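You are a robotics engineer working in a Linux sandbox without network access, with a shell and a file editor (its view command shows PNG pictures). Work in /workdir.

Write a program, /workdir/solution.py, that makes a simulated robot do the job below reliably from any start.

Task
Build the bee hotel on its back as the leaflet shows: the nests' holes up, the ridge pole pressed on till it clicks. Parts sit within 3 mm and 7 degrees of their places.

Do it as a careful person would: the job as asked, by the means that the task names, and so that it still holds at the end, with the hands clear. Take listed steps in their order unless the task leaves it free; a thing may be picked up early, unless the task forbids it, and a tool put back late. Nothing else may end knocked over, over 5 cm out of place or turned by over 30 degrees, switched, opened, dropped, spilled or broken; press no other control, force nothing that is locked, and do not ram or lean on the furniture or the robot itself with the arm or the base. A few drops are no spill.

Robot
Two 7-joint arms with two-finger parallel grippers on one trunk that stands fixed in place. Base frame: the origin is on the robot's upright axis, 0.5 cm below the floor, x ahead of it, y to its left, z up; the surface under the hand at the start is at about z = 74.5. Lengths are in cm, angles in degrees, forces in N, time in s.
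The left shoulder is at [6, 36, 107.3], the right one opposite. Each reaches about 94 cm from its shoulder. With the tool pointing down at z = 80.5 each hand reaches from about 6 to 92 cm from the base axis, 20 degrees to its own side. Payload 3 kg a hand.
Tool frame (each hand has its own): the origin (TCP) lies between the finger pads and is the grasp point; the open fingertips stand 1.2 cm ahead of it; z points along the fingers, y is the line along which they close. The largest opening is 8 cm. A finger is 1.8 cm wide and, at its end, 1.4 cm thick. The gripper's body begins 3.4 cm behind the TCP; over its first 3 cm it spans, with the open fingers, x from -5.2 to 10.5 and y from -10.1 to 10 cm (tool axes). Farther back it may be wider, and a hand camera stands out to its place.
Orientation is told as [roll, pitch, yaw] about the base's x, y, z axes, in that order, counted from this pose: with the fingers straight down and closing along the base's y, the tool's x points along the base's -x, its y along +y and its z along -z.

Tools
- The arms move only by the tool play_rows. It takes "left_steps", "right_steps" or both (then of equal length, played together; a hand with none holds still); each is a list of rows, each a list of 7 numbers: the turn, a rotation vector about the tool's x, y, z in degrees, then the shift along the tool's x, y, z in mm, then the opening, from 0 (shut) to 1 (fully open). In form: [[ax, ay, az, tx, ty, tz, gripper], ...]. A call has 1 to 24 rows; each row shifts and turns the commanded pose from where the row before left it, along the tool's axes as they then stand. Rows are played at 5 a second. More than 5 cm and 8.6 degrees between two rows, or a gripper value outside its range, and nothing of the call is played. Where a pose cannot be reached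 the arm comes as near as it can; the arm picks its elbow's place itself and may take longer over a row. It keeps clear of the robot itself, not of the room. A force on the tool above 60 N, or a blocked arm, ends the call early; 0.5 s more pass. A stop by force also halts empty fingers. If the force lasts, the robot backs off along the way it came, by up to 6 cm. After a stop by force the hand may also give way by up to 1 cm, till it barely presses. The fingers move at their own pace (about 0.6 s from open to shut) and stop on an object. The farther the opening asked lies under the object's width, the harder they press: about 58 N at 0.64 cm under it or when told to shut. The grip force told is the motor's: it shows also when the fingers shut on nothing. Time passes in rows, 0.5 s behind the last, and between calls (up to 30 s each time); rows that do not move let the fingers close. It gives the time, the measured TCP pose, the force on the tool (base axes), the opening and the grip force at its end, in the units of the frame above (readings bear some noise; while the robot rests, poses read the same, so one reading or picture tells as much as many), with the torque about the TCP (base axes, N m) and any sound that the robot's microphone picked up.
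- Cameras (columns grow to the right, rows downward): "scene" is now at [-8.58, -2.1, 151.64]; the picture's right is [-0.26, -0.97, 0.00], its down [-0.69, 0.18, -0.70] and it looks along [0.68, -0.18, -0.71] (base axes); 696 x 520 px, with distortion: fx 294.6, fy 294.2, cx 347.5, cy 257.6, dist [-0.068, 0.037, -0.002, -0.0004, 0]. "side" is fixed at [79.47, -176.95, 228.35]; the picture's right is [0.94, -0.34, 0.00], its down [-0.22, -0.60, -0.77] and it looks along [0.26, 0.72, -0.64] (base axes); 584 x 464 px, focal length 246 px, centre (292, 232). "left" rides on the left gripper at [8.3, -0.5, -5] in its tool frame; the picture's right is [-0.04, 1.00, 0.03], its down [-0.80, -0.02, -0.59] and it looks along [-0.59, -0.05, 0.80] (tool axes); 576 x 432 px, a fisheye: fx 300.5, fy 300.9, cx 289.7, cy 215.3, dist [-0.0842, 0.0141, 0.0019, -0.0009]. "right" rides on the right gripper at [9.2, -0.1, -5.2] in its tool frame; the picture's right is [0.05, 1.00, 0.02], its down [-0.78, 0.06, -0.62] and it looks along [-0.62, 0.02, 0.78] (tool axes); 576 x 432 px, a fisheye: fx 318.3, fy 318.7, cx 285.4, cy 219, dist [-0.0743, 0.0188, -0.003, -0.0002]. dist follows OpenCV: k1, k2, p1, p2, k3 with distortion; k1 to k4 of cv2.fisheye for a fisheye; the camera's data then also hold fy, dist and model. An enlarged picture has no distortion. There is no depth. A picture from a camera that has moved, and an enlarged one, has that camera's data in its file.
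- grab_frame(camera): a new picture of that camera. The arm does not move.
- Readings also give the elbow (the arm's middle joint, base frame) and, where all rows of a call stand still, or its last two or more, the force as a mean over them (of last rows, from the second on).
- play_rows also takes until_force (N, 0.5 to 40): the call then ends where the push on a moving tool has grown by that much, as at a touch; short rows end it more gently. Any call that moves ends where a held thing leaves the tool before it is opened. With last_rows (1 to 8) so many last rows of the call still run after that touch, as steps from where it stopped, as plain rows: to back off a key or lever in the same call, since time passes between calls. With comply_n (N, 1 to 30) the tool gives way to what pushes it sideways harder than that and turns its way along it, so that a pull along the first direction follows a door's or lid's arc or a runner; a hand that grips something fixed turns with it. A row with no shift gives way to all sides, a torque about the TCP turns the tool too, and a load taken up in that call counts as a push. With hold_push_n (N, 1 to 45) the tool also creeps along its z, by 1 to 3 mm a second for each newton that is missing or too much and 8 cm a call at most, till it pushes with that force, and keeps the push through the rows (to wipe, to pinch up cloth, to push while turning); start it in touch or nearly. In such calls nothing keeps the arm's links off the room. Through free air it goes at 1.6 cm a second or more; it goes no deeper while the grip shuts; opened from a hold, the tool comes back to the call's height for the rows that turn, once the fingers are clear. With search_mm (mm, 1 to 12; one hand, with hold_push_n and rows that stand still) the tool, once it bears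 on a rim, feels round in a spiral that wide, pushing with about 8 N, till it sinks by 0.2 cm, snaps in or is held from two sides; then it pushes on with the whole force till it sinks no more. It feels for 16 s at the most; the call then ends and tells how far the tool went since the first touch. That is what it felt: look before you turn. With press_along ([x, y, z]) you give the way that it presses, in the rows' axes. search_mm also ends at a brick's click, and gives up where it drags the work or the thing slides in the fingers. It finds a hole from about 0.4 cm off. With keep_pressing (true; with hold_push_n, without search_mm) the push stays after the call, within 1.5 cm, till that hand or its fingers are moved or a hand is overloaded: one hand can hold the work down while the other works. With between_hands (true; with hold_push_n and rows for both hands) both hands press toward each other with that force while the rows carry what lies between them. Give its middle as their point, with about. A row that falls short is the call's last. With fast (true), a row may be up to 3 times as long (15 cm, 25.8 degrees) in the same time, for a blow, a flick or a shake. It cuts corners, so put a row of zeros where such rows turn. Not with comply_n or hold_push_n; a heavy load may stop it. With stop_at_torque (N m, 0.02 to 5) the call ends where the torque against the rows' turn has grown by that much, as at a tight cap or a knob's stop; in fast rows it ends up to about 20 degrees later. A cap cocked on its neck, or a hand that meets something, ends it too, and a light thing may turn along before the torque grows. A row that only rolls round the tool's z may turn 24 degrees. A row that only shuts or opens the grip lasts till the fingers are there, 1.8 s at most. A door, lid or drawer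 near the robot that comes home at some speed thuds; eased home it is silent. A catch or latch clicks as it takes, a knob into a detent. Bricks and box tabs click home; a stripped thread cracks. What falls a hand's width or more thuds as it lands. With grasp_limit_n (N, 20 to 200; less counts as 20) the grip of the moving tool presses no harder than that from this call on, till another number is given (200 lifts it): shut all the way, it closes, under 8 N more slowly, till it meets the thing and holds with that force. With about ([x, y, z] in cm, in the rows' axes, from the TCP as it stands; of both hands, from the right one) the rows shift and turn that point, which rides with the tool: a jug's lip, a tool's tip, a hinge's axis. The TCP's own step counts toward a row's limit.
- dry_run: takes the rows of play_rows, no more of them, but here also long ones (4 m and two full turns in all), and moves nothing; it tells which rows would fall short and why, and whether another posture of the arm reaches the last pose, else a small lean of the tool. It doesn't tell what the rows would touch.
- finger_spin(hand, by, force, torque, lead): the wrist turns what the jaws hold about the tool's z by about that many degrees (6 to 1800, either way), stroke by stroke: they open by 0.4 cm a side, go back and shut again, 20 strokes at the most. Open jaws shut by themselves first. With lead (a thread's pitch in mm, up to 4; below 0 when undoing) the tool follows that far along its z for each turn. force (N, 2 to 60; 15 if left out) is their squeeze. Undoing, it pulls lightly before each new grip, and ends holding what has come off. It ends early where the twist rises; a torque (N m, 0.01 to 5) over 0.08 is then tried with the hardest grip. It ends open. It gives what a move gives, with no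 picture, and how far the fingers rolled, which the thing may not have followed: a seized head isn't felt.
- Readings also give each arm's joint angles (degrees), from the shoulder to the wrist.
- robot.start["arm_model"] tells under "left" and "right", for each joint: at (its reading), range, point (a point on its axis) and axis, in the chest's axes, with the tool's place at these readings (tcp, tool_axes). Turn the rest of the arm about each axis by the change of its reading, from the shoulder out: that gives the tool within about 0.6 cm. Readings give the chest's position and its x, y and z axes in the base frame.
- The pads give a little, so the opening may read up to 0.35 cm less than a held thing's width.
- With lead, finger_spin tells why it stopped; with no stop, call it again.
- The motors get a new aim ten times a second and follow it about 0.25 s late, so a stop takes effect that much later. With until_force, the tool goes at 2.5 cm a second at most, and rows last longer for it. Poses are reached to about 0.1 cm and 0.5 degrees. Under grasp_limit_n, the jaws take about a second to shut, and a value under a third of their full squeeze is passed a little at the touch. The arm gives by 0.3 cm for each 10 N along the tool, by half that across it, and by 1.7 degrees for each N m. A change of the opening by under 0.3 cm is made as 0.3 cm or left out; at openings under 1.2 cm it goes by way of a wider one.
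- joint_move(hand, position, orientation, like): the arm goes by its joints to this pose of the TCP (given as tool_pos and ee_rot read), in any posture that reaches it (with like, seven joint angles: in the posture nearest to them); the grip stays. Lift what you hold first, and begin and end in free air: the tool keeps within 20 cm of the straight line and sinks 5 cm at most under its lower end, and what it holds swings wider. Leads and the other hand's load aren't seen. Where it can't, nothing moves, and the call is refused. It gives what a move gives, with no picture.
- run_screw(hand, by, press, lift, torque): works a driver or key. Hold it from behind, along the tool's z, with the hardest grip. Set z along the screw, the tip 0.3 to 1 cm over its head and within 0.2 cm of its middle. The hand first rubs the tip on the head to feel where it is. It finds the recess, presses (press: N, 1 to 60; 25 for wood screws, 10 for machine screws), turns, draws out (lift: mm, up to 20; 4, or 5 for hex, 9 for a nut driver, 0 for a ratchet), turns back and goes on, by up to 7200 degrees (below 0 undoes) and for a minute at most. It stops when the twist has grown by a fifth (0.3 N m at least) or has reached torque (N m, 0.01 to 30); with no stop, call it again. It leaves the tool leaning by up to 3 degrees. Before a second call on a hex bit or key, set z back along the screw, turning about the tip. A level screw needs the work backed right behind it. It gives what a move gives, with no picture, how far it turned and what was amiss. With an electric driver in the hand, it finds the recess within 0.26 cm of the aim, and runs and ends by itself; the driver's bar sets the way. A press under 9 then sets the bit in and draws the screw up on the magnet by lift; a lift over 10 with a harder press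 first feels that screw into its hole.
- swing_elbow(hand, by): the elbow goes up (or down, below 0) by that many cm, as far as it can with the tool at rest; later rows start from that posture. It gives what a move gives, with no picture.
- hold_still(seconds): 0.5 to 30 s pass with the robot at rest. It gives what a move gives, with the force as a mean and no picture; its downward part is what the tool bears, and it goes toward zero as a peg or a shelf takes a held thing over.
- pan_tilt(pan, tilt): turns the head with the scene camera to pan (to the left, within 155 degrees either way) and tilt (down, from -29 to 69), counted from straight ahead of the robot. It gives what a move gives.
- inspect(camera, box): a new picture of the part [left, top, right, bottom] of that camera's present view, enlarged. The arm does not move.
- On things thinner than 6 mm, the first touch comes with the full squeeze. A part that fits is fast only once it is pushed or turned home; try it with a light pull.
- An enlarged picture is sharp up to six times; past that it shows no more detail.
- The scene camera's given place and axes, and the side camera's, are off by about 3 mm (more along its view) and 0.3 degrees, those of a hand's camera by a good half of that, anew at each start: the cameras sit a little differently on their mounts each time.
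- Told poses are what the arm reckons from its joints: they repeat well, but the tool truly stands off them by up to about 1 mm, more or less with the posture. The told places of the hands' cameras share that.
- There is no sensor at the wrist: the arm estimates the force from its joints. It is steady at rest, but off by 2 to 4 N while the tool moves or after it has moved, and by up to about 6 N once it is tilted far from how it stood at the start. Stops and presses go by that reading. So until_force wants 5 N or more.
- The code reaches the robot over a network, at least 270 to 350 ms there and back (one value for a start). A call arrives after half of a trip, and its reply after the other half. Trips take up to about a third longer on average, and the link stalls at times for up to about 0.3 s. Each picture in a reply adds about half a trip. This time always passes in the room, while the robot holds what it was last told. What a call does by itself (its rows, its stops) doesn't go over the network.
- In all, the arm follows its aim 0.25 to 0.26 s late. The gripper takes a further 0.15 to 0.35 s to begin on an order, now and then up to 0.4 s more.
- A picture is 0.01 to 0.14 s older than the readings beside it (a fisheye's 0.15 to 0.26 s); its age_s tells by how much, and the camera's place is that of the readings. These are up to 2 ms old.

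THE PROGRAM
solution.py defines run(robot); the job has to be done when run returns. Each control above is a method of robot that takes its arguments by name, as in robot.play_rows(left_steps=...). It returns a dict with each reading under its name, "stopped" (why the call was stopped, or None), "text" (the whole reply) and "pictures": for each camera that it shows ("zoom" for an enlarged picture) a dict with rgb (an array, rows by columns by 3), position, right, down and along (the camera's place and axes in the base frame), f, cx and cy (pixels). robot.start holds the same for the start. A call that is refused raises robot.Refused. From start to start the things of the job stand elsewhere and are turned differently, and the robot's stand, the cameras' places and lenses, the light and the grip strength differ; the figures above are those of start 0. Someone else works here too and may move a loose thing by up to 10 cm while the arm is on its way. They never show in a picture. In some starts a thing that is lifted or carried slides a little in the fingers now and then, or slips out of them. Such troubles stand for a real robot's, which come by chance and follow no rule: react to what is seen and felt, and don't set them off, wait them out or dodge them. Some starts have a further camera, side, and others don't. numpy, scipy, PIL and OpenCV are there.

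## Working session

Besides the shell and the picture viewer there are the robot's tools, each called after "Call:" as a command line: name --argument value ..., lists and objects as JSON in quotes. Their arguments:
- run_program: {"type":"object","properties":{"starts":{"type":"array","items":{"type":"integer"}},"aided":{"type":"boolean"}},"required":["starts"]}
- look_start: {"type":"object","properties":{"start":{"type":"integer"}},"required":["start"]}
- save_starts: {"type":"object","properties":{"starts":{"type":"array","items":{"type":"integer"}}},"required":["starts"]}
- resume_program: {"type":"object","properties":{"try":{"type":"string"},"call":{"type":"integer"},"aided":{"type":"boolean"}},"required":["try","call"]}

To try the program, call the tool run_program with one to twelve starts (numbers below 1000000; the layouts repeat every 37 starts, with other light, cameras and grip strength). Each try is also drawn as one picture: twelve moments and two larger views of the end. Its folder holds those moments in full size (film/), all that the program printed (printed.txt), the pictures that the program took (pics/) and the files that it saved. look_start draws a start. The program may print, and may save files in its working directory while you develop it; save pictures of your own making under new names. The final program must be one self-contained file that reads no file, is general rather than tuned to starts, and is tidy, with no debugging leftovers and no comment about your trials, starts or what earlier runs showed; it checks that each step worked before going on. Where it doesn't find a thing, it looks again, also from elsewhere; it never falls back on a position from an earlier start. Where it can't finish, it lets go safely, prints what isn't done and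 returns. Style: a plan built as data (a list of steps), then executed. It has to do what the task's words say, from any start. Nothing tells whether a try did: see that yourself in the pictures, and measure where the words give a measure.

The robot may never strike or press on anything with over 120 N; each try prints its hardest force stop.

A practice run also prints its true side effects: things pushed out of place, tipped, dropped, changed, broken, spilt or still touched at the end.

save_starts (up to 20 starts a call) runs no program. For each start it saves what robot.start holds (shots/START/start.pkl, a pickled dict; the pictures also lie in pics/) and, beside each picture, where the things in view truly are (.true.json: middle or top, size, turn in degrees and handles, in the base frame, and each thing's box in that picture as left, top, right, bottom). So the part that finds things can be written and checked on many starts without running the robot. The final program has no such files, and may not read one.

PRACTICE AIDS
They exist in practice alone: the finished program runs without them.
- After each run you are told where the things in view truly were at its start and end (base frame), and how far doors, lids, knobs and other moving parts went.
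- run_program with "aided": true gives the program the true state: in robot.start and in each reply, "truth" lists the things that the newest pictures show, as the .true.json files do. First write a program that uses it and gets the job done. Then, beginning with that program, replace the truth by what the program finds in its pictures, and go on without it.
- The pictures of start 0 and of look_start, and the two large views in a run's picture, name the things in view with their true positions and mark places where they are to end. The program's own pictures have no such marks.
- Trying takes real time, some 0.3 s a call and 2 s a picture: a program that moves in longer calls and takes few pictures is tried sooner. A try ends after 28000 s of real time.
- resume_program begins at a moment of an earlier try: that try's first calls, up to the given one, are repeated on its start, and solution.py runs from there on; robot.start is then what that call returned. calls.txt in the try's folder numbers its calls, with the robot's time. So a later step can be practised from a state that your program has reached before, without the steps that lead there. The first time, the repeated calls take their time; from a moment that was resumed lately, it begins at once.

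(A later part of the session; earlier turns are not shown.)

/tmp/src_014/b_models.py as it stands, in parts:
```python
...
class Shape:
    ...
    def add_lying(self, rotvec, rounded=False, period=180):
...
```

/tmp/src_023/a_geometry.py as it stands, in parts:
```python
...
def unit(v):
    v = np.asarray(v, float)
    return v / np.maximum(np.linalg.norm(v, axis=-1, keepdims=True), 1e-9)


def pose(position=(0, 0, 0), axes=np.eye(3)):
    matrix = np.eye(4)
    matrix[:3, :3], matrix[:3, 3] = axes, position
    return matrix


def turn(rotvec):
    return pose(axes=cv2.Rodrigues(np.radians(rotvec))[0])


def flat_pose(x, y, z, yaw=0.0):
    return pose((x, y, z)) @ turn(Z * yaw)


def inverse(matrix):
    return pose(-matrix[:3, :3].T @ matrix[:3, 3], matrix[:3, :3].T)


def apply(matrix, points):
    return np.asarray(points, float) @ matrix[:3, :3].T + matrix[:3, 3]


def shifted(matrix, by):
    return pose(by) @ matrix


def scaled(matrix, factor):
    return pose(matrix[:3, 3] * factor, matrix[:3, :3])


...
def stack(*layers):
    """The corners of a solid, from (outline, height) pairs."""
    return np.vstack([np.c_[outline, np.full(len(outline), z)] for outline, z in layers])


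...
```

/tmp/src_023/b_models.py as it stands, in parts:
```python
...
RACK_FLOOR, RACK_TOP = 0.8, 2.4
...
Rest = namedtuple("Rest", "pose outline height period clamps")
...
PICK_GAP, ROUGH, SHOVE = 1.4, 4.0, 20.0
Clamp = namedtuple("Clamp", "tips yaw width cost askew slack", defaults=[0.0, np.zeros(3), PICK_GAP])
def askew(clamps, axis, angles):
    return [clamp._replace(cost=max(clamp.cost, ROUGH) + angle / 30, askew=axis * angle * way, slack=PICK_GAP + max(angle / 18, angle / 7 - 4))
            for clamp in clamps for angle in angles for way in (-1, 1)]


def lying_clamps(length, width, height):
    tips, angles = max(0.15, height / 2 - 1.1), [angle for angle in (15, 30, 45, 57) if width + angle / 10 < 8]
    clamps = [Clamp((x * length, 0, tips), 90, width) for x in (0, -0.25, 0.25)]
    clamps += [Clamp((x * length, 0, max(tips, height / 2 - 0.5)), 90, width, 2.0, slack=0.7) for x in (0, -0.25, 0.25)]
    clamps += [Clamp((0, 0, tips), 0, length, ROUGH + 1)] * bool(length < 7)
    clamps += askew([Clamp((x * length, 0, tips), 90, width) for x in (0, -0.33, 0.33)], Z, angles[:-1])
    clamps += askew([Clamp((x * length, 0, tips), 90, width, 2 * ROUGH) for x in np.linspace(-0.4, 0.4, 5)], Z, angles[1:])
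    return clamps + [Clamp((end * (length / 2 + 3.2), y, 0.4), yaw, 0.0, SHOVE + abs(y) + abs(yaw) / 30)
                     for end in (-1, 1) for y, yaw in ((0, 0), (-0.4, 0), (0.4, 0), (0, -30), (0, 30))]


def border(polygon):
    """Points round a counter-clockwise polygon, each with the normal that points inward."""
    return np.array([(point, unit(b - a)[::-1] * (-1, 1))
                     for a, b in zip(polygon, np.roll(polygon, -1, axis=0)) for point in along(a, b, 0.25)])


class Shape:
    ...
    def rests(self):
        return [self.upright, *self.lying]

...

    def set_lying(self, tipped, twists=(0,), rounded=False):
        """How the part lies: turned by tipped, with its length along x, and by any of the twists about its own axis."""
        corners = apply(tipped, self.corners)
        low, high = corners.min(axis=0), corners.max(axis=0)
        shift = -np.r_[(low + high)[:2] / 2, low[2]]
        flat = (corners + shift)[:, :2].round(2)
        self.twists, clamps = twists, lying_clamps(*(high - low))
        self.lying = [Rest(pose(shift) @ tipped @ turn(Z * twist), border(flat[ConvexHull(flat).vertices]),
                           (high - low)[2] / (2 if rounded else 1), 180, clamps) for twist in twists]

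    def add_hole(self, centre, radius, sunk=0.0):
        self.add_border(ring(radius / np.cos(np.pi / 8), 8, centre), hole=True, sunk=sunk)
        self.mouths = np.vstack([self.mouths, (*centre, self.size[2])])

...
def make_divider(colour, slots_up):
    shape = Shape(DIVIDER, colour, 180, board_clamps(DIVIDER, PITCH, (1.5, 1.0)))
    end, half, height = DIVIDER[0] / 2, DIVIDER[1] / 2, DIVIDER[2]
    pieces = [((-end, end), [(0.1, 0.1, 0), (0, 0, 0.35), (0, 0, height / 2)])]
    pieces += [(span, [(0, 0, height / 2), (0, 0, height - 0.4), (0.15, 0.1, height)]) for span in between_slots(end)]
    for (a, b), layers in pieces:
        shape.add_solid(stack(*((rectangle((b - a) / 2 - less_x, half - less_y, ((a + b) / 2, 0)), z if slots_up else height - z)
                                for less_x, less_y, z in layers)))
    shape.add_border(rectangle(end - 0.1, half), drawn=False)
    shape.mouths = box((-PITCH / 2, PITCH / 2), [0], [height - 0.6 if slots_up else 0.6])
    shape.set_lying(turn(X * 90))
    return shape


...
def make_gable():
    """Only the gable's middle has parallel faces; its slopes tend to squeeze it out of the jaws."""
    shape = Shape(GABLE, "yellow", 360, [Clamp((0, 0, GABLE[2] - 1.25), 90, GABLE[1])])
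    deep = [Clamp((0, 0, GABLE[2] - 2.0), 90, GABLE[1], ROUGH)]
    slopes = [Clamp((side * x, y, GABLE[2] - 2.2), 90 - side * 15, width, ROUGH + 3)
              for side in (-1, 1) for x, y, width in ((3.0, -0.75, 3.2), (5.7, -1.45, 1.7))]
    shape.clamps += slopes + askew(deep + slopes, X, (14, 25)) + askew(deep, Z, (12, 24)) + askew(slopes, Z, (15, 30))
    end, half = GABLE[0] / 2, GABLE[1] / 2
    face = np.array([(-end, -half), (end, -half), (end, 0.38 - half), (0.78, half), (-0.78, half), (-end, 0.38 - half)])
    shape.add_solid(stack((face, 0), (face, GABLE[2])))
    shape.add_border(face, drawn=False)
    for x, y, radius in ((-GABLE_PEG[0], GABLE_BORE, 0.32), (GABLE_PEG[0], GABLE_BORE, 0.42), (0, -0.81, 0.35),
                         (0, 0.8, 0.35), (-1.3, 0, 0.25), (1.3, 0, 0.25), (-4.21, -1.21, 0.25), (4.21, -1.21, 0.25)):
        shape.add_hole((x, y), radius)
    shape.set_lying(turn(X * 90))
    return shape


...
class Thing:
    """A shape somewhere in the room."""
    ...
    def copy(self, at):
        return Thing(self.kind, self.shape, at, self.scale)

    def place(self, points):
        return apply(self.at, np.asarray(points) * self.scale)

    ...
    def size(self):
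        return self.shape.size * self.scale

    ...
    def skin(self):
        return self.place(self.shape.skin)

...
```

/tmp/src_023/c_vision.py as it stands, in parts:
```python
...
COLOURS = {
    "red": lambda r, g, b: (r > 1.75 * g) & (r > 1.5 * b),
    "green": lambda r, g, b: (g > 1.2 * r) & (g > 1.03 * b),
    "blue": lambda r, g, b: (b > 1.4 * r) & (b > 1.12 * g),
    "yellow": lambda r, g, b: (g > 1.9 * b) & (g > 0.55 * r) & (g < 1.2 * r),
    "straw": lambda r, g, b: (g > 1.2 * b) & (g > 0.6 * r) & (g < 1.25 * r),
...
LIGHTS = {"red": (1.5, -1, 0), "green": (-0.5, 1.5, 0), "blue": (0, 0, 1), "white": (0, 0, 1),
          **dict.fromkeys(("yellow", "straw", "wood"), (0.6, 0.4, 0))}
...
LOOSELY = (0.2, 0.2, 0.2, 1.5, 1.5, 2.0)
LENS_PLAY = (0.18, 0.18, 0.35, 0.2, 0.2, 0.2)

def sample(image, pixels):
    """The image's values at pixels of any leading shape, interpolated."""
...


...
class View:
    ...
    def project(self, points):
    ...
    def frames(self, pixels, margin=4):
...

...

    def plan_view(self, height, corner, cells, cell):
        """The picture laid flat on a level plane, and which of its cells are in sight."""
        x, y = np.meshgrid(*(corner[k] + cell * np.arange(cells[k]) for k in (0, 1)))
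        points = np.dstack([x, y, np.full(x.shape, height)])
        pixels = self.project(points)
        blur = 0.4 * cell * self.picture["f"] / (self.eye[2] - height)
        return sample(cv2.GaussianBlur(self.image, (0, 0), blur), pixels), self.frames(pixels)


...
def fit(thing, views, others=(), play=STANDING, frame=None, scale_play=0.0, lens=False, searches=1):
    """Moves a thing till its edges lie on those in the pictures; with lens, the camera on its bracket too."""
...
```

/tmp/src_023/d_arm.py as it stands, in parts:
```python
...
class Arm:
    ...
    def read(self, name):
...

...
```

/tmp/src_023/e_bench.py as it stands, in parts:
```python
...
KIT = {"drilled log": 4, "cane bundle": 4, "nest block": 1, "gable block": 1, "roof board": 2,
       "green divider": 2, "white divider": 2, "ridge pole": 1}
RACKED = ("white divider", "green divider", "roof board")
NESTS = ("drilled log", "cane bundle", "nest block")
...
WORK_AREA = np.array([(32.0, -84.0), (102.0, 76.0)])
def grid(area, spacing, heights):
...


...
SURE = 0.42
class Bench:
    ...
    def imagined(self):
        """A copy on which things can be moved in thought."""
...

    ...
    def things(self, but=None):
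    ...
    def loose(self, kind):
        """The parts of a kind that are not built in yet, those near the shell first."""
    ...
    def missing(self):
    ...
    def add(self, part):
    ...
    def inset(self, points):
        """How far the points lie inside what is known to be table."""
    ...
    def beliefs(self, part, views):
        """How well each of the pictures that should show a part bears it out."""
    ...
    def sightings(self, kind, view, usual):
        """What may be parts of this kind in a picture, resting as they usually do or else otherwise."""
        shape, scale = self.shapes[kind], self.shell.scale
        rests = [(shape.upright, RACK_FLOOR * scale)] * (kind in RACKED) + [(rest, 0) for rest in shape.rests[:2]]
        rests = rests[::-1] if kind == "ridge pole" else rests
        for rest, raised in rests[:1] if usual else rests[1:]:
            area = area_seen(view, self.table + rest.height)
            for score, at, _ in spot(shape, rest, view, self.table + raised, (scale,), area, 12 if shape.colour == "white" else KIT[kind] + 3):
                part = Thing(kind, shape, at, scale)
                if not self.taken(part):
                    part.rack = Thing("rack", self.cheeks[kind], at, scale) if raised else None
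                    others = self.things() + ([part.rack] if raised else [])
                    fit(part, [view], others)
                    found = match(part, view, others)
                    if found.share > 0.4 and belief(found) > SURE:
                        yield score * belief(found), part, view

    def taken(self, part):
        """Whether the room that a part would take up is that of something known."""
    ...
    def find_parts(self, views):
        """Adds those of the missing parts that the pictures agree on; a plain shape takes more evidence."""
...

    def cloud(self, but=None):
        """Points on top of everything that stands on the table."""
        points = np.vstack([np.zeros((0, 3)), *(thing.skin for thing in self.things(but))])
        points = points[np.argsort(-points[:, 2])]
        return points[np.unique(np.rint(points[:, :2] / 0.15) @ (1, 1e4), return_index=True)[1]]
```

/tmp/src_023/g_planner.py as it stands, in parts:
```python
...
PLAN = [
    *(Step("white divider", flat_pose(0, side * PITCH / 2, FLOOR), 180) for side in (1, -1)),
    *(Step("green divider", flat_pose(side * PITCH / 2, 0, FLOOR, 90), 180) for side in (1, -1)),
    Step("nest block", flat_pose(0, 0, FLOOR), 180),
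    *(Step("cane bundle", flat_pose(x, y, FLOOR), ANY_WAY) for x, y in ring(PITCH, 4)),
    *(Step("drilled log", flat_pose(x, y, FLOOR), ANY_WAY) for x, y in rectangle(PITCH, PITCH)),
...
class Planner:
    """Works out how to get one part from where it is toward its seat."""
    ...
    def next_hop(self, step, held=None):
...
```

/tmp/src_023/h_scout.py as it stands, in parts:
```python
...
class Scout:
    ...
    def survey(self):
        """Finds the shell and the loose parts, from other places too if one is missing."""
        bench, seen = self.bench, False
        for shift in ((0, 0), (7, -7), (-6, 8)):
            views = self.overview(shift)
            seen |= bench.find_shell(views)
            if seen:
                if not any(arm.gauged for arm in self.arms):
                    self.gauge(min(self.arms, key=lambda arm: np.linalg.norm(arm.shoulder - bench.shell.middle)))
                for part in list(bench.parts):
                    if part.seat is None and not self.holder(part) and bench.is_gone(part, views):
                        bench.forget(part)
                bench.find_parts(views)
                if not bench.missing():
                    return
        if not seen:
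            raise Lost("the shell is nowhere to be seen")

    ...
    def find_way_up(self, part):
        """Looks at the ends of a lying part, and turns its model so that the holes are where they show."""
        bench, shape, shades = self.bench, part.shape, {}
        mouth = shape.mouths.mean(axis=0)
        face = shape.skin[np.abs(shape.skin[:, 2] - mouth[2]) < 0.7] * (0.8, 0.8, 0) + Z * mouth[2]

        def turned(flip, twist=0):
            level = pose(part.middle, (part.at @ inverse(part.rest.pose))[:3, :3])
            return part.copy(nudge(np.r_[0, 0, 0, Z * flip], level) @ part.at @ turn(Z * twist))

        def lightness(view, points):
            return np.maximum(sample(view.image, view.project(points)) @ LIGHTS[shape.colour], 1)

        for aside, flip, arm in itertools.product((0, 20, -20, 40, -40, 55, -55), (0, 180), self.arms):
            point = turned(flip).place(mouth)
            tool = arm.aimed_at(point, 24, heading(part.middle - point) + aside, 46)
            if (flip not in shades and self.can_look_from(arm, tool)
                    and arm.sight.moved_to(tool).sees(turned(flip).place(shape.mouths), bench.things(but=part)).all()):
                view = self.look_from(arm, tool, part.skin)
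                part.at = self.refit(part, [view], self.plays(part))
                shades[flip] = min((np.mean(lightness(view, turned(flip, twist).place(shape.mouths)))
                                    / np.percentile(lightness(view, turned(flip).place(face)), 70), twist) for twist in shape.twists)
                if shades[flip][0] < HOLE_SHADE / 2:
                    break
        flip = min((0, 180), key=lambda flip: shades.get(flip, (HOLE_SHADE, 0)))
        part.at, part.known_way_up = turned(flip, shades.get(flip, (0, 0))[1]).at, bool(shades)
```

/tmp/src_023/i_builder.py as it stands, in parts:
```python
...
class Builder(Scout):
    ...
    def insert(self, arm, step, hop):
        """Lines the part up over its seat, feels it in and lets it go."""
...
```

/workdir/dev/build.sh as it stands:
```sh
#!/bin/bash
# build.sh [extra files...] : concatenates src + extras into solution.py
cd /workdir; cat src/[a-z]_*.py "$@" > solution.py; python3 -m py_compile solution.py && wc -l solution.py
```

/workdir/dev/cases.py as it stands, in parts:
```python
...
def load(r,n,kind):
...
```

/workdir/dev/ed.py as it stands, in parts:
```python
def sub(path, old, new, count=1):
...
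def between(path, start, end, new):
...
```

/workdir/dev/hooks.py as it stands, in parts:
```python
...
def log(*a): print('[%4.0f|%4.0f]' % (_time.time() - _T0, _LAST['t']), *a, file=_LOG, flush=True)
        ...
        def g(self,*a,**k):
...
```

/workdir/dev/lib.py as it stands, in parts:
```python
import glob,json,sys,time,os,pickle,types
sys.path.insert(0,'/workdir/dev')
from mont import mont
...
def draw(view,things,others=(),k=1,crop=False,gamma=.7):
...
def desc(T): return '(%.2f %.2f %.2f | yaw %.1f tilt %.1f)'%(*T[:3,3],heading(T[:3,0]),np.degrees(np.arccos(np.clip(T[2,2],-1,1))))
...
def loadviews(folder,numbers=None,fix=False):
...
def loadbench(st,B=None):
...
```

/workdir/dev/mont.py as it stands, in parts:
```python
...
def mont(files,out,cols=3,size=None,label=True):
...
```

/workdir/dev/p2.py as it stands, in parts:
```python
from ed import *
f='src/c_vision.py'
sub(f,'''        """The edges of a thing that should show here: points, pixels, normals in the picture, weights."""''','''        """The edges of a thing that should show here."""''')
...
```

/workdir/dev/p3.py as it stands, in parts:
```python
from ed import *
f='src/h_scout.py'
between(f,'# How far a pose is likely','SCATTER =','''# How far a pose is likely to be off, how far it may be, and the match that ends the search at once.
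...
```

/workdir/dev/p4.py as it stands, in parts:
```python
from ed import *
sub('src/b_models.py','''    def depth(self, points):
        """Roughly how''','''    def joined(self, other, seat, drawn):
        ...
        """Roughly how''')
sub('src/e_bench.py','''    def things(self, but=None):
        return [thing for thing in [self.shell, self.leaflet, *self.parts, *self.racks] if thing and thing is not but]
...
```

```bash
cd /workdir && cat > /tmp/e1.py <<'EOF'
import sys; sys.path.insert(0,'/workdir/dev')
from ed import *
between('src/b_models.py','    def set_lying(','    def add_hole','''    def add_lying(self, tipped, twists=(0,), rounded=False):
        """A way to lie: turned by tipped, with the length along x, and by any of the twists about the part's own axis."""
        corners = apply(tipped, self.corners)
        low, high = corners.min(axis=0), corners.max(axis=0)
        laid = shifted(tipped, -np.r_[(low + high)[:2] / 2, low[2]])
        flat = apply(laid, self.corners)[:, :2].round(2)
        outline, height = border(flat[ConvexHull(flat).vertices]), (high - low)[2] / (2 if rounded else 1)
        self.twists, clamps = twists, lying_clamps(apply(laid, self.skin))
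        self.lying += [Rest(laid @ turn(Z * (twist + more)), outline, height, 180, clamps)
                       for more in range(0, 360, self.period) for twist in twists]

''')
sub('src/b_models.py','shape.set_lying(','shape.add_lying(',0)
between('src/b_models.py','def lying_clamps(','    return clamps + [Clamp((end','''def lying_clamps(skin):
    length, width, _ = np.ptp(skin, axis=0)

    def tips(share, bite=1.1):
        heights = skin[np.abs(skin[:, 0] - share * length) < 0.5, 2]
        return share * length, 0, max(0.15, (heights.min() + heights.max()) / 2 - bite)

    angles = [angle for angle in (15, 30, 45, 57) if width + angle / 10 < 8]
    clamps = [Clamp(tips(x), 90, width) for x in (0, -0.25, 0.25)]
    clamps += [Clamp(tips(x, 0.5), 90, width, 2.0, slack=0.7) for x in (0, -0.25, 0.25)]
    clamps += [Clamp(tips(x), 90, width, 1.5) for x in (-0.38, 0.38) if length > 10]
    clamps += [Clamp(tips(0), 0, length, ROUGH + 1)] * bool(length < 7)
    clamps += askew([Clamp(tips(x), 90, width) for x in (0, -0.33, 0.33)], Z, angles[:-1])
    clamps += askew([Clamp(tips(x), 90, width, 2 * ROUGH) for x in np.linspace(-0.4, 0.4, 5)], Z, angles[1:])
''')
sub('src/b_models.py','''        shape.add_hole((x, y), radius)
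    shape.add_lying(turn(X * 90))
''','''        shape.add_hole((x, y), radius)
    for roll in (0, -150, 150):
        shape.add_lying(turn(X * 90) @ turn(Z * roll))
''')
sub('src/b_models.py','''    def place(self, points):''','''    def flipped(self, angle=180):
        """The same thing end for end, which leaves its silhouette as it is."""
        middle = pose(Z * self.size[2] / 2)
        return self.copy(self.at @ middle @ turn(Y * angle) @ inverse(middle))

    def place(self, points):''')
between('src/h_scout.py','''        def turned(flip, twist=0):''','''        def lightness''','''        def turned(flip, twist=0):
            return part.copy(part.flipped(flip).at @ turn(Z * twist))

''')
sub('src/h_scout.py','turned(flip).place(shape.mouths), bench.things(but=part)).all()','turned(flip).place(shape.mouths), bench.things()).all()')
sub('src/c_vision.py','''    def plan_view(self''','''    def stains(self, colour, table, things):
        """An image that is 1 where a colour shows that neither the table nor these things account for, else 0 or less."""
        shades = np.log(self.image + 15)
        plain = np.median(sample(shades, self.project(table)), axis=0)
        tinted = COLOURS[colour](*(self.image + 2).transpose(2, 0, 1)) & (np.linalg.norm(shades - plain, axis=2) > 0.4)
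        image = np.where(tinted, 1, -1).astype(np.float32)
        for thing in things:
            if thing.shape.colour == colour or {thing.shape.colour, colour} <= {"yellow", "straw", "wood"} and colour != "yellow":
                cv2.fillConvexPoly(image, cv2.convexHull(self.project(thing.place(thing.shape.corners)).astype(np.int32)), 0)
        return cv2.GaussianBlur(image, (0, 0), 1.5)

    def plan_view(self''')
s=open('/workdir/src/c_vision.py').read().rstrip('\n')+'''


def tumble(shape, scale, seed, stains):
    """The pose near a point in which a part covers most of the views' stains, by a random search that narrows down."""
    dice, hull, middle = np.random.default_rng(0), ConvexHull(shape.corners), shape.skin.mean(axis=0)
    faces = (shape.corners - middle)[hull.simplices] * scale
    areas = np.linalg.norm(np.cross(faces[:, 1] - faces[:, 0], faces[:, 2] - faces[:, 0]), axis=1)
    picks = np.searchsorted(np.cumsum(areas), np.linspace(0, areas.sum(), 400, endpoint=False))
    points, normals = np.einsum("ij,ijk->ik", dice.dirichlet((1, 1, 1), len(picks)), faces[picks]), hull.equations[picks, :3]
    turns, places = Rotation.from_quat(dice.normal(size=(3000, 4))), seed + dice.normal(size=(3000, 3))
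    for spread, count in zip(np.geomspace(0.8, 0.06, 14), np.geomspace(60, 4, 14).astype(int)):
        axes = turns.as_matrix().transpose(0, 2, 1)
        scores = sum(np.mean(sample(image, view.project(points @ axes + places[:, None]))
                             * np.abs(normals @ axes @ unit(view.eye - seed)), axis=1) for view, image in stains)
        best = np.resize(np.argsort(-scores)[:count], 700)
        steps = dice.normal(size=(len(best), 6)) * spread * (np.arange(len(best)) >= count)[:, None]
        turns, places = turns[best] * Rotation.from_rotvec(steps[:, 3:] * 4 / (shape.size.sum() - shape.size)), places[best] + steps[:, :3]
    return pose(places[0], turns[0].as_matrix()) @ pose(-middle * scale)


'''
open('/workdir/src/c_vision.py','w').write(s)
sub('src/e_bench.py','''    def cloud(self''','''    def find_stray(self, kind, views):
        """Looks for a part that has come to rest anyhow, where its colour shows from all sides."""
        shape, scale = self.shapes[kind], self.shell.scale
        table = grid(WORK_AREA, 2.0, [self.table])
        table = table[self.inset(table[:, :2]) > 0]
        stains = [(view, view.stains(shape.colour, table[view.frames(view.project(table))], self.things()))
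                  for view in views if view.frames(view.project(table)).any()]
        points = grid(WORK_AREA, 0.8, self.table + np.arange(0.5, 8))
        framed = np.array([view.frames(view.project(points)) for view, _ in stains])
        votes = np.sum(framed * [sample(image, view.project(points)) for view, image in stains], axis=0) / (framed.sum(axis=0) + 2)
        points = points[(votes > 0.45) & (self.inset(points[:, :2]) > -10)]
        for _ in range(3):
            if len(points) > 15:
                patch = max(cKDTree(points).query_ball_point(points[::1 + len(points) // 500], 0.6 * shape.size.max()), key=len)
                seed, points = points[patch].mean(axis=0), np.delete(points, patch, axis=0)
                near = [(view, image) for view, image in stains if view.frames(view.project(seed), margin=30)]
                part = Thing(kind, shape, tumble(shape, scale, seed, near), scale) if near else None
                if part:
                    fit(part, [view for view, _ in near], self.things(), ANYHOW, searches=2)
                    print('   ', seed, part.middle, np.array(list(self.beliefs(part, views))), self.taken(part))
                    if np.mean([0.4, *self.beliefs(part, views)]) > SURE + 0.1 and not self.taken(part):
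                        return self.add(part)
        return None

    def cloud(self''')
sub('src/c_vision.py','LENS_PLAY =','ANYHOW = (0.3, 0.3, 0.4, 5.0, 5.0, 4.0)\nLENS_PLAY =')
EOF
python /tmp/e1.py && cat > dev/t40.py <<'EOF'
# find_stray offline: t40.py RUN FIRSTVIEW kind...
from lib import *
f='/workdir/runs/'+sys.argv[1]; n=int(sys.argv[2]); vs,arms=loadviews(f,range(n,n+10),fix=True); ims=[]
for kind in sys.argv[3:]:
    B=loadbench(vs[-1].d['state']); old=None
    if kind not in B.missing(): old=B.loose(kind)[0]; B.parts.remove(old)
    t0=time.time(); k=len(B.parts); B.find_stray(kind,vs); p=B.parts[-1] if len(B.parts)>k else None
    print(kind,'%.0fs'%(time.time()-t0),p and (p.middle,desc(p.at),p.resting),old and (old.middle,desc(old.at)))
    if p: ims+=[cv2.resize(draw(v,[p],B.things(),k=3,crop=True),(300,300)) for v in vs if v.frames(v.project(p.middle),30)][:4]
if ims: mont(ims,'/workdir/pics/m.png',4,300)
EOF
cd dev && python t40.py 023_start234 107 'gable block' 'roof board' 'ridge pole'
```

```text
    [79.28 19.26 77.19] [79.3  19.19 76.1 ] [0.95 0.97 0.96 0.91 0.92 0.87] False
gable block 4s (array([79.3 , 19.19, 76.1 ]), '(78.40 17.32 76.06 | yaw -25.7 tilt 88.8)', 2) None
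    [59.29 34.88 78.15] [59.33 34.96 78.54] [0.75 0.97 0.92 0.96 0.81] False
roof board 3s (array([59.33, 34.96, 78.54]), '(59.53 35.01 75.00 | yaw -88.0 tilt 3.2)', 0) (array([59.04, 34.65, 78.31]), '(59.04 34.65 74.77 | yaw 92.1 tilt 0.0)')
    [73.61 39.61 75.84] [73.97 39.6  75.24] [0.88 0.91 0.89 0.9  0.89] False
ridge pole 2s (array([73.97, 39.6 , 75.24]), '(73.61 35.69 75.26 | yaw 173.7 tilt 90.2)', 12) (array([73.9 , 39.15, 75.04]), '(73.47 35.26 75.04 | yaw -65.2 tilt 90.0)')
```

View /workdir/pics/m.png

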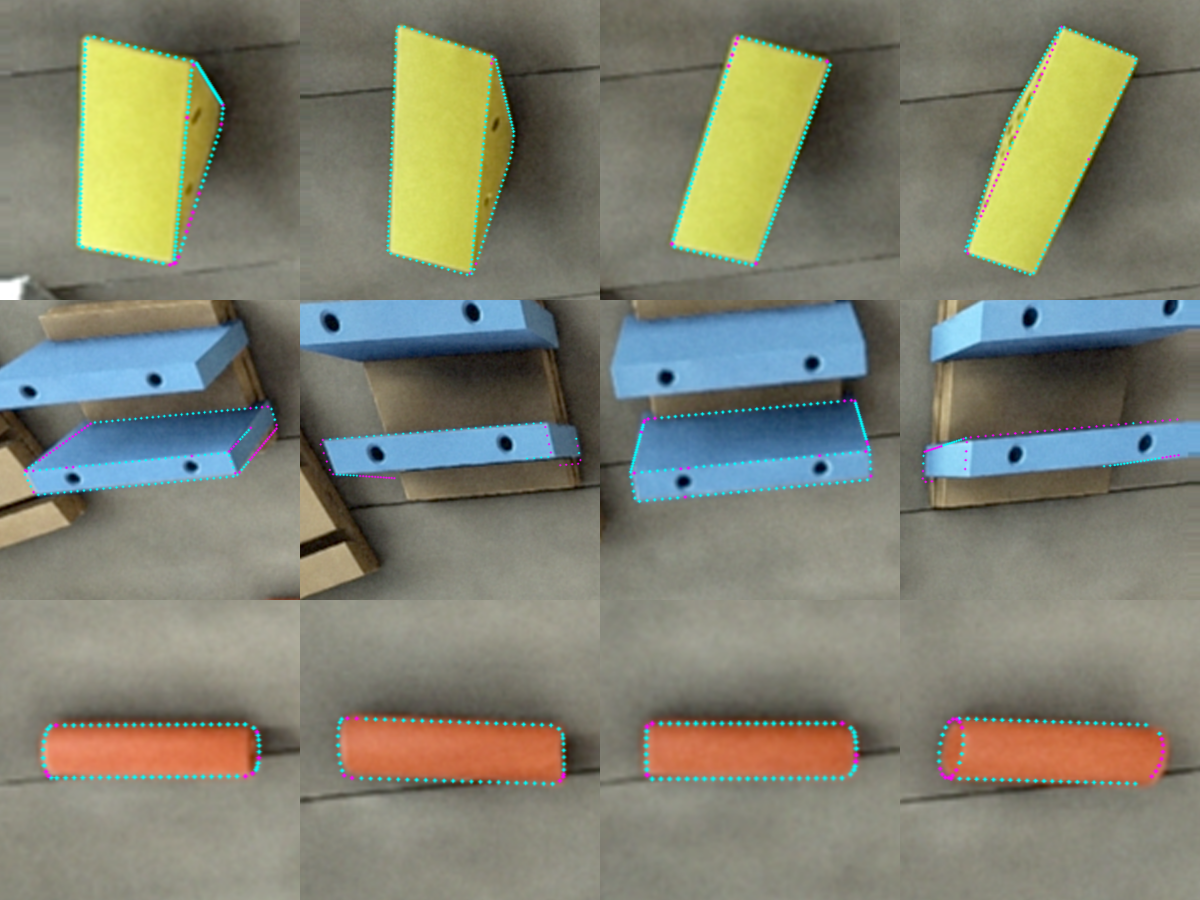

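```bash
cd /workdir/dev && cat > t41.py <<'EOF'
# find_stray on first surveys with one part taken off the bench
from lib import *
import io,contextlib
for r in sys.argv[1:]:
    f='/workdir/runs/'+r; st,fx=pickle.load(open(f+'/bench.pkl','rb'))
    vs,arms=loadviews(f,range(2,16)); vs=[v for v in vs if v.picture.get('model')!='fisheye'][:10]
    for h in arms: arms[h].lens_fix=fx[h]
    out=[]
    for kind in KIT:
        B=loadbench(st); old=B.loose(kind)[-1]; B.parts.remove(old); k=len(B.parts)
        with contextlib.redirect_stdout(io.StringIO()): B.find_stray(kind,vs)
        p=B.parts[-1] if len(B.parts)>k else None
        out.append('%s:%s'%(kind[:5],'-' if not p else '%.1f/%.0f'%(np.linalg.norm(p.middle-old.middle),np.degrees(np.arccos(min(1,abs(p.at[:3,2]@old.at[:3,2])))))))
    print(r[-3:],*out,flush=True)
EOF
export OMP_NUM_THREADS=1; (python t41.py 023_start235 023_start237 023_start238 023_start239 022_start225 > /tmp/a.txt 2>&1 &) ; python t41.py 023_start240 023_start241 023_start242 023_start244 022_start226; sleep 10; cat /tmp/a.txt
```

```text
240 drill:- cane :- nest :0.4/1 gable:- roof :0.3/2 green:0.3/1 white:- ridge:0.1/1
241 drill:- cane :- nest :0.1/2 gable:0.9/2 roof :0.2/1 green:0.3/7 white:- ridge:-
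242 drill:- cane :- nest :0.1/0 gable:- roof :0.2/0 green:- white:0.3/5 ridge:-
244 drill:- cane :0.8/2 nest :0.2/2 gable:0.4/2 roof :0.3/0 green:0.1/0 white:- ridge:-
226 drill:- cane :0.5/0 nest :0.1/1 gable:0.1/1 roof :0.1/1 green:0.1/0 white:- ridge:-
235 drill:- cane :- nest :0.1/1 gable:0.1/1 roof :0.2/1 green:- white:1.1/3 ridge:-
237 drill:- cane :- nest :0.1/1 gable:0.4/1 roof :0.2/1 green:0.8/8 white:- ridge:-
238 drill:- cane :- nest :- gable:0.0/0 roof :0.1/0 green:0.4/0 white:0.5/0 ridge:-
239 drill:- cane :- nest :0.1/0 gable:- roof :0.3/1 green:0.2/2 white:1.0/4 ridge:0.3/0
225 drill:- cane :- nest :0.1/0 gable:0.1/1 roof :0.2/1 green:0.2/1 white:- ridge:0.5/0
```

```bash
cd /workdir/dev && cat > t42.py <<'EOF'
from lib import *
ims=[]
for r in sys.argv[1:]:
    f='/workdir/runs/'+r; st,fx=pickle.load(open(f+'/bench.pkl','rb'))
    vs,arms=loadviews(f,range(2,16)); vs=[v for v in vs if v.picture.get('model')!='fisheye'][:10]
    for h in arms: arms[h].lens_fix=fx[h]
    for kind in ('ridge pole','gable block','cane bundle','drilled log','white divider'):
        B=loadbench(st); old=B.loose(kind)[-1]; B.parts.remove(old)
        table = grid(WORK_AREA, 2.0, [B.table]); table = table[B.inset(table[:, :2]) > 0]
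        near=[v for v in vs if v.frames(v.project(old.middle))]
        ss=[v.stains(old.shape.colour,table[v.frames(v.project(table))],B.things()) for v in near]
        print(r[-3:],kind,old.middle,np.array([sample(s,v.project(old.middle[None]))[0] for v,s in zip(near,ss)]))
        v,s=near[len(near)//2],ss[len(near)//2]; c=tuple(map(float,v.project(old.middle)))
        ims+=[cv2.resize(cv2.getRectSubPix(np.asarray(v.picture['rgb']),(110,110),c),(150,150)),cv2.resize(cv2.getRectSubPix(np.dstack([(s*127+127).astype('uint8')]*3),(110,110),c),(150,150))]
mont(ims,'/workdir/pics/m.png',10,150)
EOF
python t42.py 023_start240 023_start242 023_start239 023_start238
```

```text
240 ridge pole [81.09 34.31 74.2 ] [1. 1. 1. 1. 1.]
240 gable block [75.11 45.01 75.25] [1. 1. 1. 1. 1.]
240 cane bundle [ 82.59 -34.34  76.18] [1.   1.   1.   1.   0.87 1.  ]
240 drilled log [ 63.75 -31.09  76.18] [-0.99  0.94  0.75  0.7   0.89]
240 white divider [64.82 27.69 75.99] [1.   1.   1.   0.99 0.94]
242 ridge pole [81.64 14.2  75.55] [1. 1. 1. 1. 1. 1.]
242 gable block [78.25 37.03 76.54] [1.   0.99 1.   0.91 1.  ]
242 cane bundle [ 50.19 -34.07  77.48] [0.86 0.84 0.71]
242 drilled log [ 56.84 -44.97  77.49] [0.89 0.64 0.57]
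242 white divider [61.13 20.52 77.31] [1. 1. 1.]
239 ridge pole [76.94 32.84 74.2 ] [1. 1. 1. 1. 1.]
239 gable block [68.55 53.36 75.26] [1. 1. 1.]
239 cane bundle [ 73.92 -37.92  76.2 ] [1.   0.61 0.97 0.42 0.63]
239 drilled log [ 76.87 -24.54  76.21] [ 1.    0.81 -0.52  0.95  0.45  0.92]
239 white divider [47.16 27.52 76.02] [1. 1.]
238 ridge pole [69.42 35.9  75.08] [1. 1. 1. 1. 1.]
238 gable block [65.51 49.89 76.12] [1.   0.99 1.  ]
238 cane bundle [ 57.   -27.5   77.05] [1.   0.92 0.47 0.65 0.66]
238 drilled log [ 72.2  -43.03  77.05] [1.   0.78 0.97 0.76 1.  ]
238 white divider [48.98 25.19 76.88] [0.98 0.95]
```

View /workdir/pics/m.png

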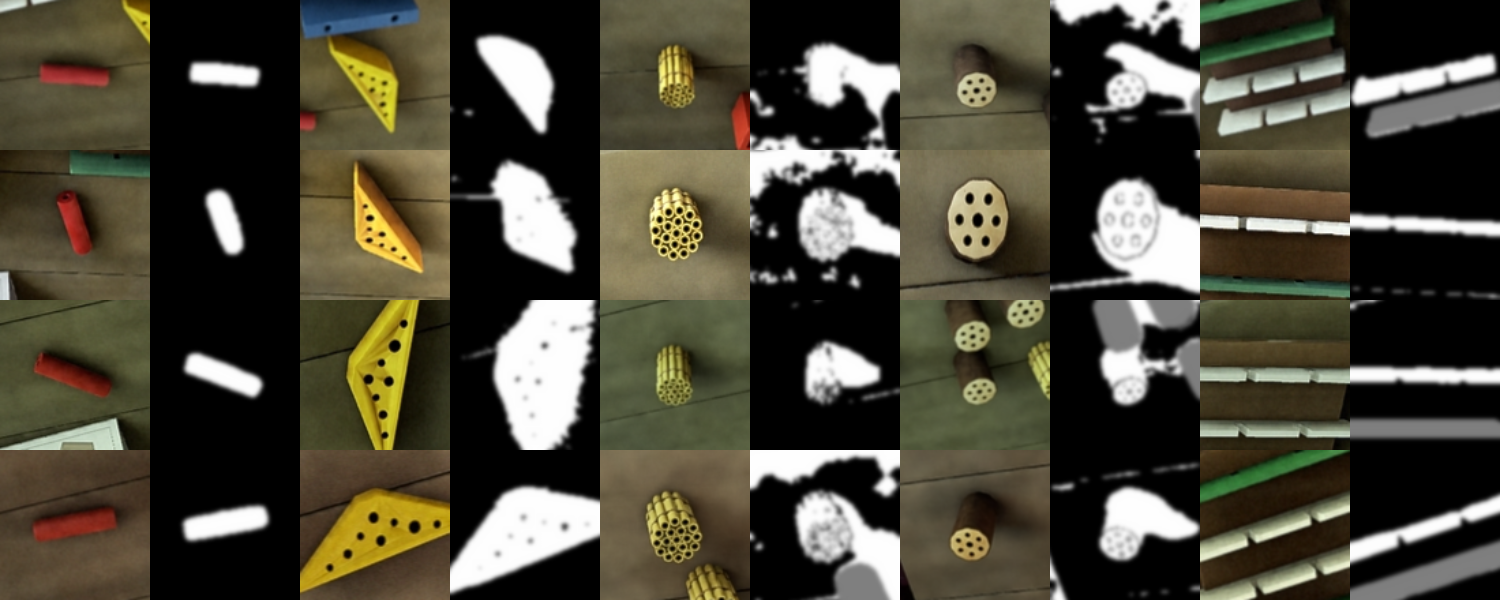

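```bash
cd /workdir && cat > /tmp/e2.py <<'EOF'
import sys; sys.path.insert(0,'/workdir/dev')
from ed import *
between('src/c_vision.py','    def stains(self','    def plan_view(self','''    def stains(self, colour, things):
        """An image that is 1 where a colour stands out, 0 where one of these things accounts for it, and else -1."""
        light = np.maximum(self.image @ np.float32(LIGHTS[colour]), 0) + 12
        usual = cv2.resize(ndimage.median_filter(light[::8, ::8], 21), light.shape[::-1])
        image = np.where(COLOURS[colour](*(self.image + 2).transpose(2, 0, 1)) & (light > 1.12 * usual), 1, -1).astype(np.float32)
        for thing in things:
            if thing.shape.colour == colour or thing.kind == "leaflet":
                cv2.fillConvexPoly(image, cv2.convexHull(self.project(thing.place(thing.shape.corners)).astype(np.int32)), 0)
        return cv2.GaussianBlur(image, (0, 0), 1.5)

''')
between('src/e_bench.py','    def find_stray(self','    def cloud(self','''    def find_stray(self, kind, views):
        """Looks for a part that has come to rest anyhow where its colour shows from all sides, first near where one was lost."""
        shape, scale = self.shapes[kind], self.shell.scale
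        stains = {view: view.stains(shape.colour, self.things()) for view in views}
        points = np.stack(np.meshgrid(*(np.arange(*span, 0.8) for span in [*WORK_AREA.T, (self.table, self.table + 9)])), axis=-1)
        framed = np.array([view.frames(view.project(points)) for view in views])
        votes = np.sum(framed * [sample(image, view.project(points)) for view, image in stains.items()], axis=0)
        patches, count = ndimage.label(votes > 0.45 * (framed.sum(axis=0) + 2))
        seeds = [points[patches == label].mean(axis=0) for label in range(1, count + 1) if np.sum(patches == label) > 15]
        for seed in sorted(seeds, key=lambda seed: np.linalg.norm(seed - [self.shell.middle, *self.let_downs][-1]))[:6]:
            near = {view: image for view, image in stains.items() if view.frames(view.project(seed))}
            if len(near) > 1:
                part = Thing(kind, shape, tumble(shape, scale, seed, near), scale)
                fit(part, list(near), self.things(), ANYHOW, searches=2)
                if np.mean([0.2, *self.beliefs(part, views)]) > SURE + 0.08 and not self.taken(part):
                    self.add(part)
                    break

''')
sub('src/c_vision.py','for view, image in stains)','for view, image in stains.items())')
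EOF
python /tmp/e2.py; cd dev; sed -i 's/B.parts.remove(old); k=len/B.parts.remove(old); B.let_downs=[old.middle+(5,-5,3)]; k=len/' t41.py; export OMP_NUM_THREADS=1; (python t41.py 023_start235 023_start237 023_start238 023_start239 022_start225 > /tmp/a.txt 2>&1 &) ; python t41.py 023_start240 023_start241 023_start242 023_start244 022_start226; sleep 20; cat /tmp/a.txt
```

```text
240 drill:- cane :0.6/1 nest :0.4/1 gable:0.1/1 roof :0.2/1 green:0.4/1 white:0.3/2 ridge:0.1/1
241 drill:0.4/7 cane :0.3/1 nest :56.6/85 gable:1.0/7 roof :- green:- white:- ridge:0.1/2
242 drill:- cane :- nest :0.1/1 gable:0.2/1 roof :0.2/0 green:0.7/13 white:0.3/5 ridge:0.2/0
244 drill:- cane :0.2/1 nest :0.1/0 gable:- roof :0.2/0 green:- white:0.0/1 ridge:0.4/0
226 drill:- cane :0.5/1 nest :0.1/1 gable:0.1/1 roof :0.2/1 green:0.3/6 white:- ridge:0.0/0
235 drill:- cane :0.1/2 nest :- gable:0.1/1 roof :0.2/1 green:- white:0.2/1 ridge:0.1/1
237 drill:- cane :- nest :- gable:- roof :0.2/1 green:- white:- ridge:0.4/1
238 drill:- cane :- nest :0.4/1 gable:0.0/0 roof :0.1/0 green:0.5/0 white:0.5/1 ridge:0.1/0
239 drill:- cane :0.5/0 nest :- gable:0.1/1 roof :0.3/1 green:- white:1.3/0 ridge:0.3/1
```

```bash
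cd /workdir && cat > /tmp/e3.py <<'EOF'
import sys; sys.path.insert(0,'/workdir/dev')
from ed import *
between('src/c_vision.py','    def stains(self','        for thing in things:\n            if thing.shape.colour ==','''    def stains(self, colour, things):
        """An image that is 1 where a colour stands out as no shadow would, 0 where these things account for it, and else -1."""
        shades = np.log(self.image + 15)
        shades -= cv2.resize(ndimage.median_filter(shades[::12, ::12], (21, 21, 1)), shades.shape[1::-1])
        odd = shades.max(axis=2) - np.minimum(shades.min(axis=2), 0) > 0.25
        image = np.where(odd & COLOURS[colour](*(self.image + 2).transpose(2, 0, 1)), 1, -1).astype(np.float32)
''')
sub('src/e_bench.py','''                if np.mean([0.2, *self''','''                print('%.2f'%np.mean([0.2, *self.beliefs(part, views)]), end='T'*self.taken(part)+',')
                if np.mean([0.2, *self''')
EOF
python /tmp/e3.py; cd dev; sed -i 's/with contextlib.redirect_stdout(io.StringIO()):/with contextlib.redirect_stdout(io.StringIO()) as o:/; s/%(kind\[:5\],/%(kind[:2]+"["+o.getvalue().replace("0.","")[:12]+"]",/' t41.py; export OMP_NUM_THREADS=1; (python t41.py 023_start235 023_start237 023_start238 023_start239 > /tmp/a.txt 2>&1 &) ; python t41.py 023_start240 023_start241 023_start242 023_start244 022_start226; sleep 10; cat /tmp/a.txt
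```

```text
240 dr[32,67T,31,25]:- ca[72,]:0.3/1 ne[77,]:0.4/1 ga[38,22,20T,20]:- ro[74,]:0.2/1 gr[65,]:0.4/1 wh[77,]:0.3/2 ri[68,]:0.1/1
241 dr[46,20T,32T,4]:- ca[71,]:0.6/1 ne[44,22T,20,22]:- ga[69,]:0.8/4 ro[77,]:0.2/1 gr[]:- wh[06,23,25,26,]:- ri[69,]:0.1/2
242 dr[18,10,12,16T]:- ca[16,13,19T,17]:- ne[46,35T,]:- ga[28,22,19T,19]:- ro[80,]:0.2/0 gr[60,]:0.1/3 wh[62,]:0.3/5 ri[80,]:0.2/0
244 dr[44,62T,60T,2]:- ca[60,]:0.3/1 ne[64,]:0.1/0 ga[70,]:0.4/3 ro[79,]:0.2/0 gr[62,]:0.1/0 wh[77,]:0.0/1 ri[76,]:0.4/0
226 dr[48,10,10,23,]:- ca[66,]:0.4/0 ne[75,]:0.1/0 ga[76,]:0.1/1 ro[71,]:0.1/1 gr[61,]:0.1/0 wh[30,25,21,22,]:- ri[68,]:0.0/0
235 dr[79,]:0.1/1 ca[67T,74T,23,6]:0.1/2 ne[73,]:0.1/0 ga[76,]:0.1/0 ro[76,]:0.2/1 gr[62,]:0.5/9 wh[77,]:0.3/1 ri[78,]:0.1/0
237 dr[73,]:0.1/1 ca[56,]:0.4/4 ne[67,]:0.1/2 ga[75,]:0.4/1 ro[73,]:0.2/1 gr[63,]:0.7/8 wh[24,26,25,29,]:- ri[81,]:0.4/1
238 dr[58,]:0.3/1 ca[37,19T,22T,4]:- ne[75,]:0.4/1 ga[74,]:0.0/0 ro[69,]:0.1/0 gr[59,]:0.4/0 wh[59,]:0.5/1 ri[77,]:0.1/0
239 dr[74,]:0.1/1 ca[65,]:0.4/1 ne[75,]:0.1/0 ga[78,]:0.2/1 ro[58,]:0.4/1 gr[58,]:0.2/1 wh[47T,56,]:1.3/0 ri[78,]:0.3/0
```

```bash
cd /workdir && cat > /tmp/e4.py <<'EOF'
import sys; sys.path.insert(0,'/workdir/dev')
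from ed import *
sub('src/c_vision.py','''        image = np.where(odd & COL''','''        odd &= (shades.max(axis=2) > -0.1) | (colour not in ("yellow", "straw", "white"))
        image = np.where(odd & COL''')
sub('src/e_bench.py','''                print('%.2f'%np.mean([0.2, *self.beliefs(part, views)]), end='T'*self.taken(part)+',')
''','')
sub('src/e_bench.py','''SURE + 0.08 and not self.taken(part):
''','''SURE + 0.1 and not self.taken(part):
                    part.known_way_up = False
''')
sub('src/e_bench.py','''        rests = rests[::-1] if kind == "ridge pole" else rests
''','''        rests = (rests[::-1] if kind == "ridge pole" else rests) + [(shape.lying[0], RACK_TOP * scale)] * (kind in NESTS)
''')
sub('src/e_bench.py','''                    part.rack = Thing("rack", self.cheeks[kind], at, scale) if raised else None
                    others = self.things() + ([part.rack] if raised else [])
''','''                    part.rack = Thing("rack", self.cheeks[kind], at, scale) if raised and kind in RACKED else None
                    others = [*self.things(), *filter(None, [part.rack])]
''')
sub('src/h_scout.py','''                bench.find_parts(views)
''','''                bench.find_parts(views)
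                for kind in bench.missing() if any(shift) else ():
                    bench.find_stray(kind, views)
''')
EOF
python /tmp/e4.py; cd dev; cat > t43.py <<'EOF'
# chain of hops for the gable from its lying rests
from lib import *
vs,arms=loadviews('/workdir/runs/023_start234',range(107,117),fix=True); arms=list(arms.values())
B0=loadbench(vs[-1].d['state']); B0.find_stray('gable block',vs); g=B0.parts[-1]; step=PLAN[13]
for name,at in [('as found',g.at),('flipped',g.flipped().at)]+[('rest %d'%k,flat_pose(58,-30,B0.table,20)@scaled(g.shape.rests[k].pose,g.scale)) for k in (1,2,3)]:
    B=B0.imagined(); p=B.parts[-1]; p.at=at; held=None; out=[]; t0=time.time()
    for _ in range(6):
        h=Planner(B,arms,p).next_hop(step,held)
        if not h: out.append('NONE'); break
        out.append('%s %s %.1f c%.1f way%s'%(h.to,h.grip.arm.side[0],h.cost,h.grip.clamp.cost,inverse(h.grip.hold)[:3,2]))
        if h.to=='seat': break
        p.at=h.goal; held=h.next
    print(name,'%.0fs'%(time.time()-t0),out,flush=True)
EOF
python t43.py
```

```text
as found 9s ['hand l 19.3 c1.5 way[ 0.5   0.87 -0.  ]', 'table r 13.0 c0.0 way[-0.21  0.   -0.98]', 'seat r 5.2 c0.0 way[ 0.  0. -1.]']
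flipped 9s ['hand l 19.3 c1.5 way[-0.5   0.87 -0.  ]', 'table r 12.6 c0.0 way[ 0.21  0.   -0.98]', 'seat r 4.7 c0.0 way[ 0.  0. -1.]']
rest 1 48s ['hand r 21.0 c0.0 way[-0.66 -0.75 -0.  ]', 'table l 14.7 c0.0 way[ 0.21  0.   -0.98]', 'seat l 5.3 c0.0 way[ 0.  0. -1.]']
rest 2 11s ['hand r 18.3 c1.5 way[ 0.5   0.87 -0.  ]', 'table l 13.3 c0.0 way[-0.21  0.   -0.98]', 'seat l 5.2 c0.0 way[ 0.  0. -1.]']
rest 3 9s ['hand r 18.1 c1.5 way[-0.5   0.87 -0.  ]', 'table l 13.9 c0.0 way[ 0.31  0.   -0.95]', 'seat r 4.8 c0.0 way[ 0.  0. -1.]']
```

```bash
cd /workdir && python dev/mkresume.py 023_start234 107 13 1
```

```text
2179 solution.py
call 385 820.1 s inspect
```

Call:
resume_program --try "023_start234" --call 385

```text
start 234: the program ran to its end; ended at 1090 s after 104 calls; force stops 0; side effects: none; picture: runs/024_start234/film.png
truly, at the start (base frame, cm): bee hotel shell middle [75.2, -4.9, 76.8], turned -177.0 degrees; slotted divider middle [61.3, 19.8, 76.9], turned -75.0 degrees; slotted divider middle [57.7, 18.8, 76.9], turned 105.0 degrees; slotted divider middle [54.0, 17.9, 76.9], turned -75.0 degrees; slotted divider middle [64.9, 20.8, 76.9], turned 105.0 degrees; drilled log middle [62.4, -25.0, 77.1], turned 27.0 degrees; cane bundle middle [55.3, -10.4, 77.1], turned 83.0 degrees; drilled log middle [82.2, -29.1, 77.1], turned -18.0 degrees; cane bundle middle [60.6, -41.6, 77.1], turned -67.0 degrees; slotted nest block middle [57.3, -31.8, 77.1], turned 50.0 degrees; cane bundle middle [71.8, -26.6, 77.1], turned 120.0 degrees; drilled log middle [74.8, -53.3, 77.1], turned -106.0 degrees; cane bundle middle [79.6, -43.0, 77.1], turned 179.0 degrees; drilled log middle [68.9, -38.3, 77.1], turned -27.0 degrees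; gable block middle [81.3, 24.0, 76.1], turned 159.0 degrees; roof board middle [54.6, 35.0, 78.3], turned 92.0 degrees
truly, at the end (base frame, cm): bee hotel shell middle [63.3, -4.1, 76.8], turned 138.0 degrees; slotted divider middle [64.0, -3.3, 77.4], turned -42.0 degrees; slotted divider middle [67.0, 0.1, 77.4], turned 138.0 degrees; slotted divider middle [67.1, -3.1, 77.4], turned -132.0 degrees; slotted divider middle [63.8, -0.1, 77.4], turned 48.0 degrees; drilled log middle [71.7, -1.3, 78.4], turned -98.0 degrees; cane bundle middle [62.1, 1.3, 78.4], turned -162.0 degrees; drilled log middle [65.0, 4.8, 78.4], turned 78.0 degrees; cane bundle middle [68.8, -4.6, 78.4], turned 18.0 degrees; slotted nest block middle [65.5, -1.6, 78.4], turned 138.0 degrees; cane bundle middle [62.5, -4.8, 78.4], turned 18.0 degrees; drilled log middle [65.8, -7.8, 78.4], turned 19.0 degrees; cane bundle middle [68.4, 1.9, 78.4], turned 109.0 degrees; drilled log middle [59.1, -1.9, 78.4], turned -129.0 degrees; gable block middle [59.1, -8.7, 77.4], turned 138.0 degrees; roof board middle [54.6, 35.0, 78.3], turned 92.0 degrees
The bee hotel is built.
```

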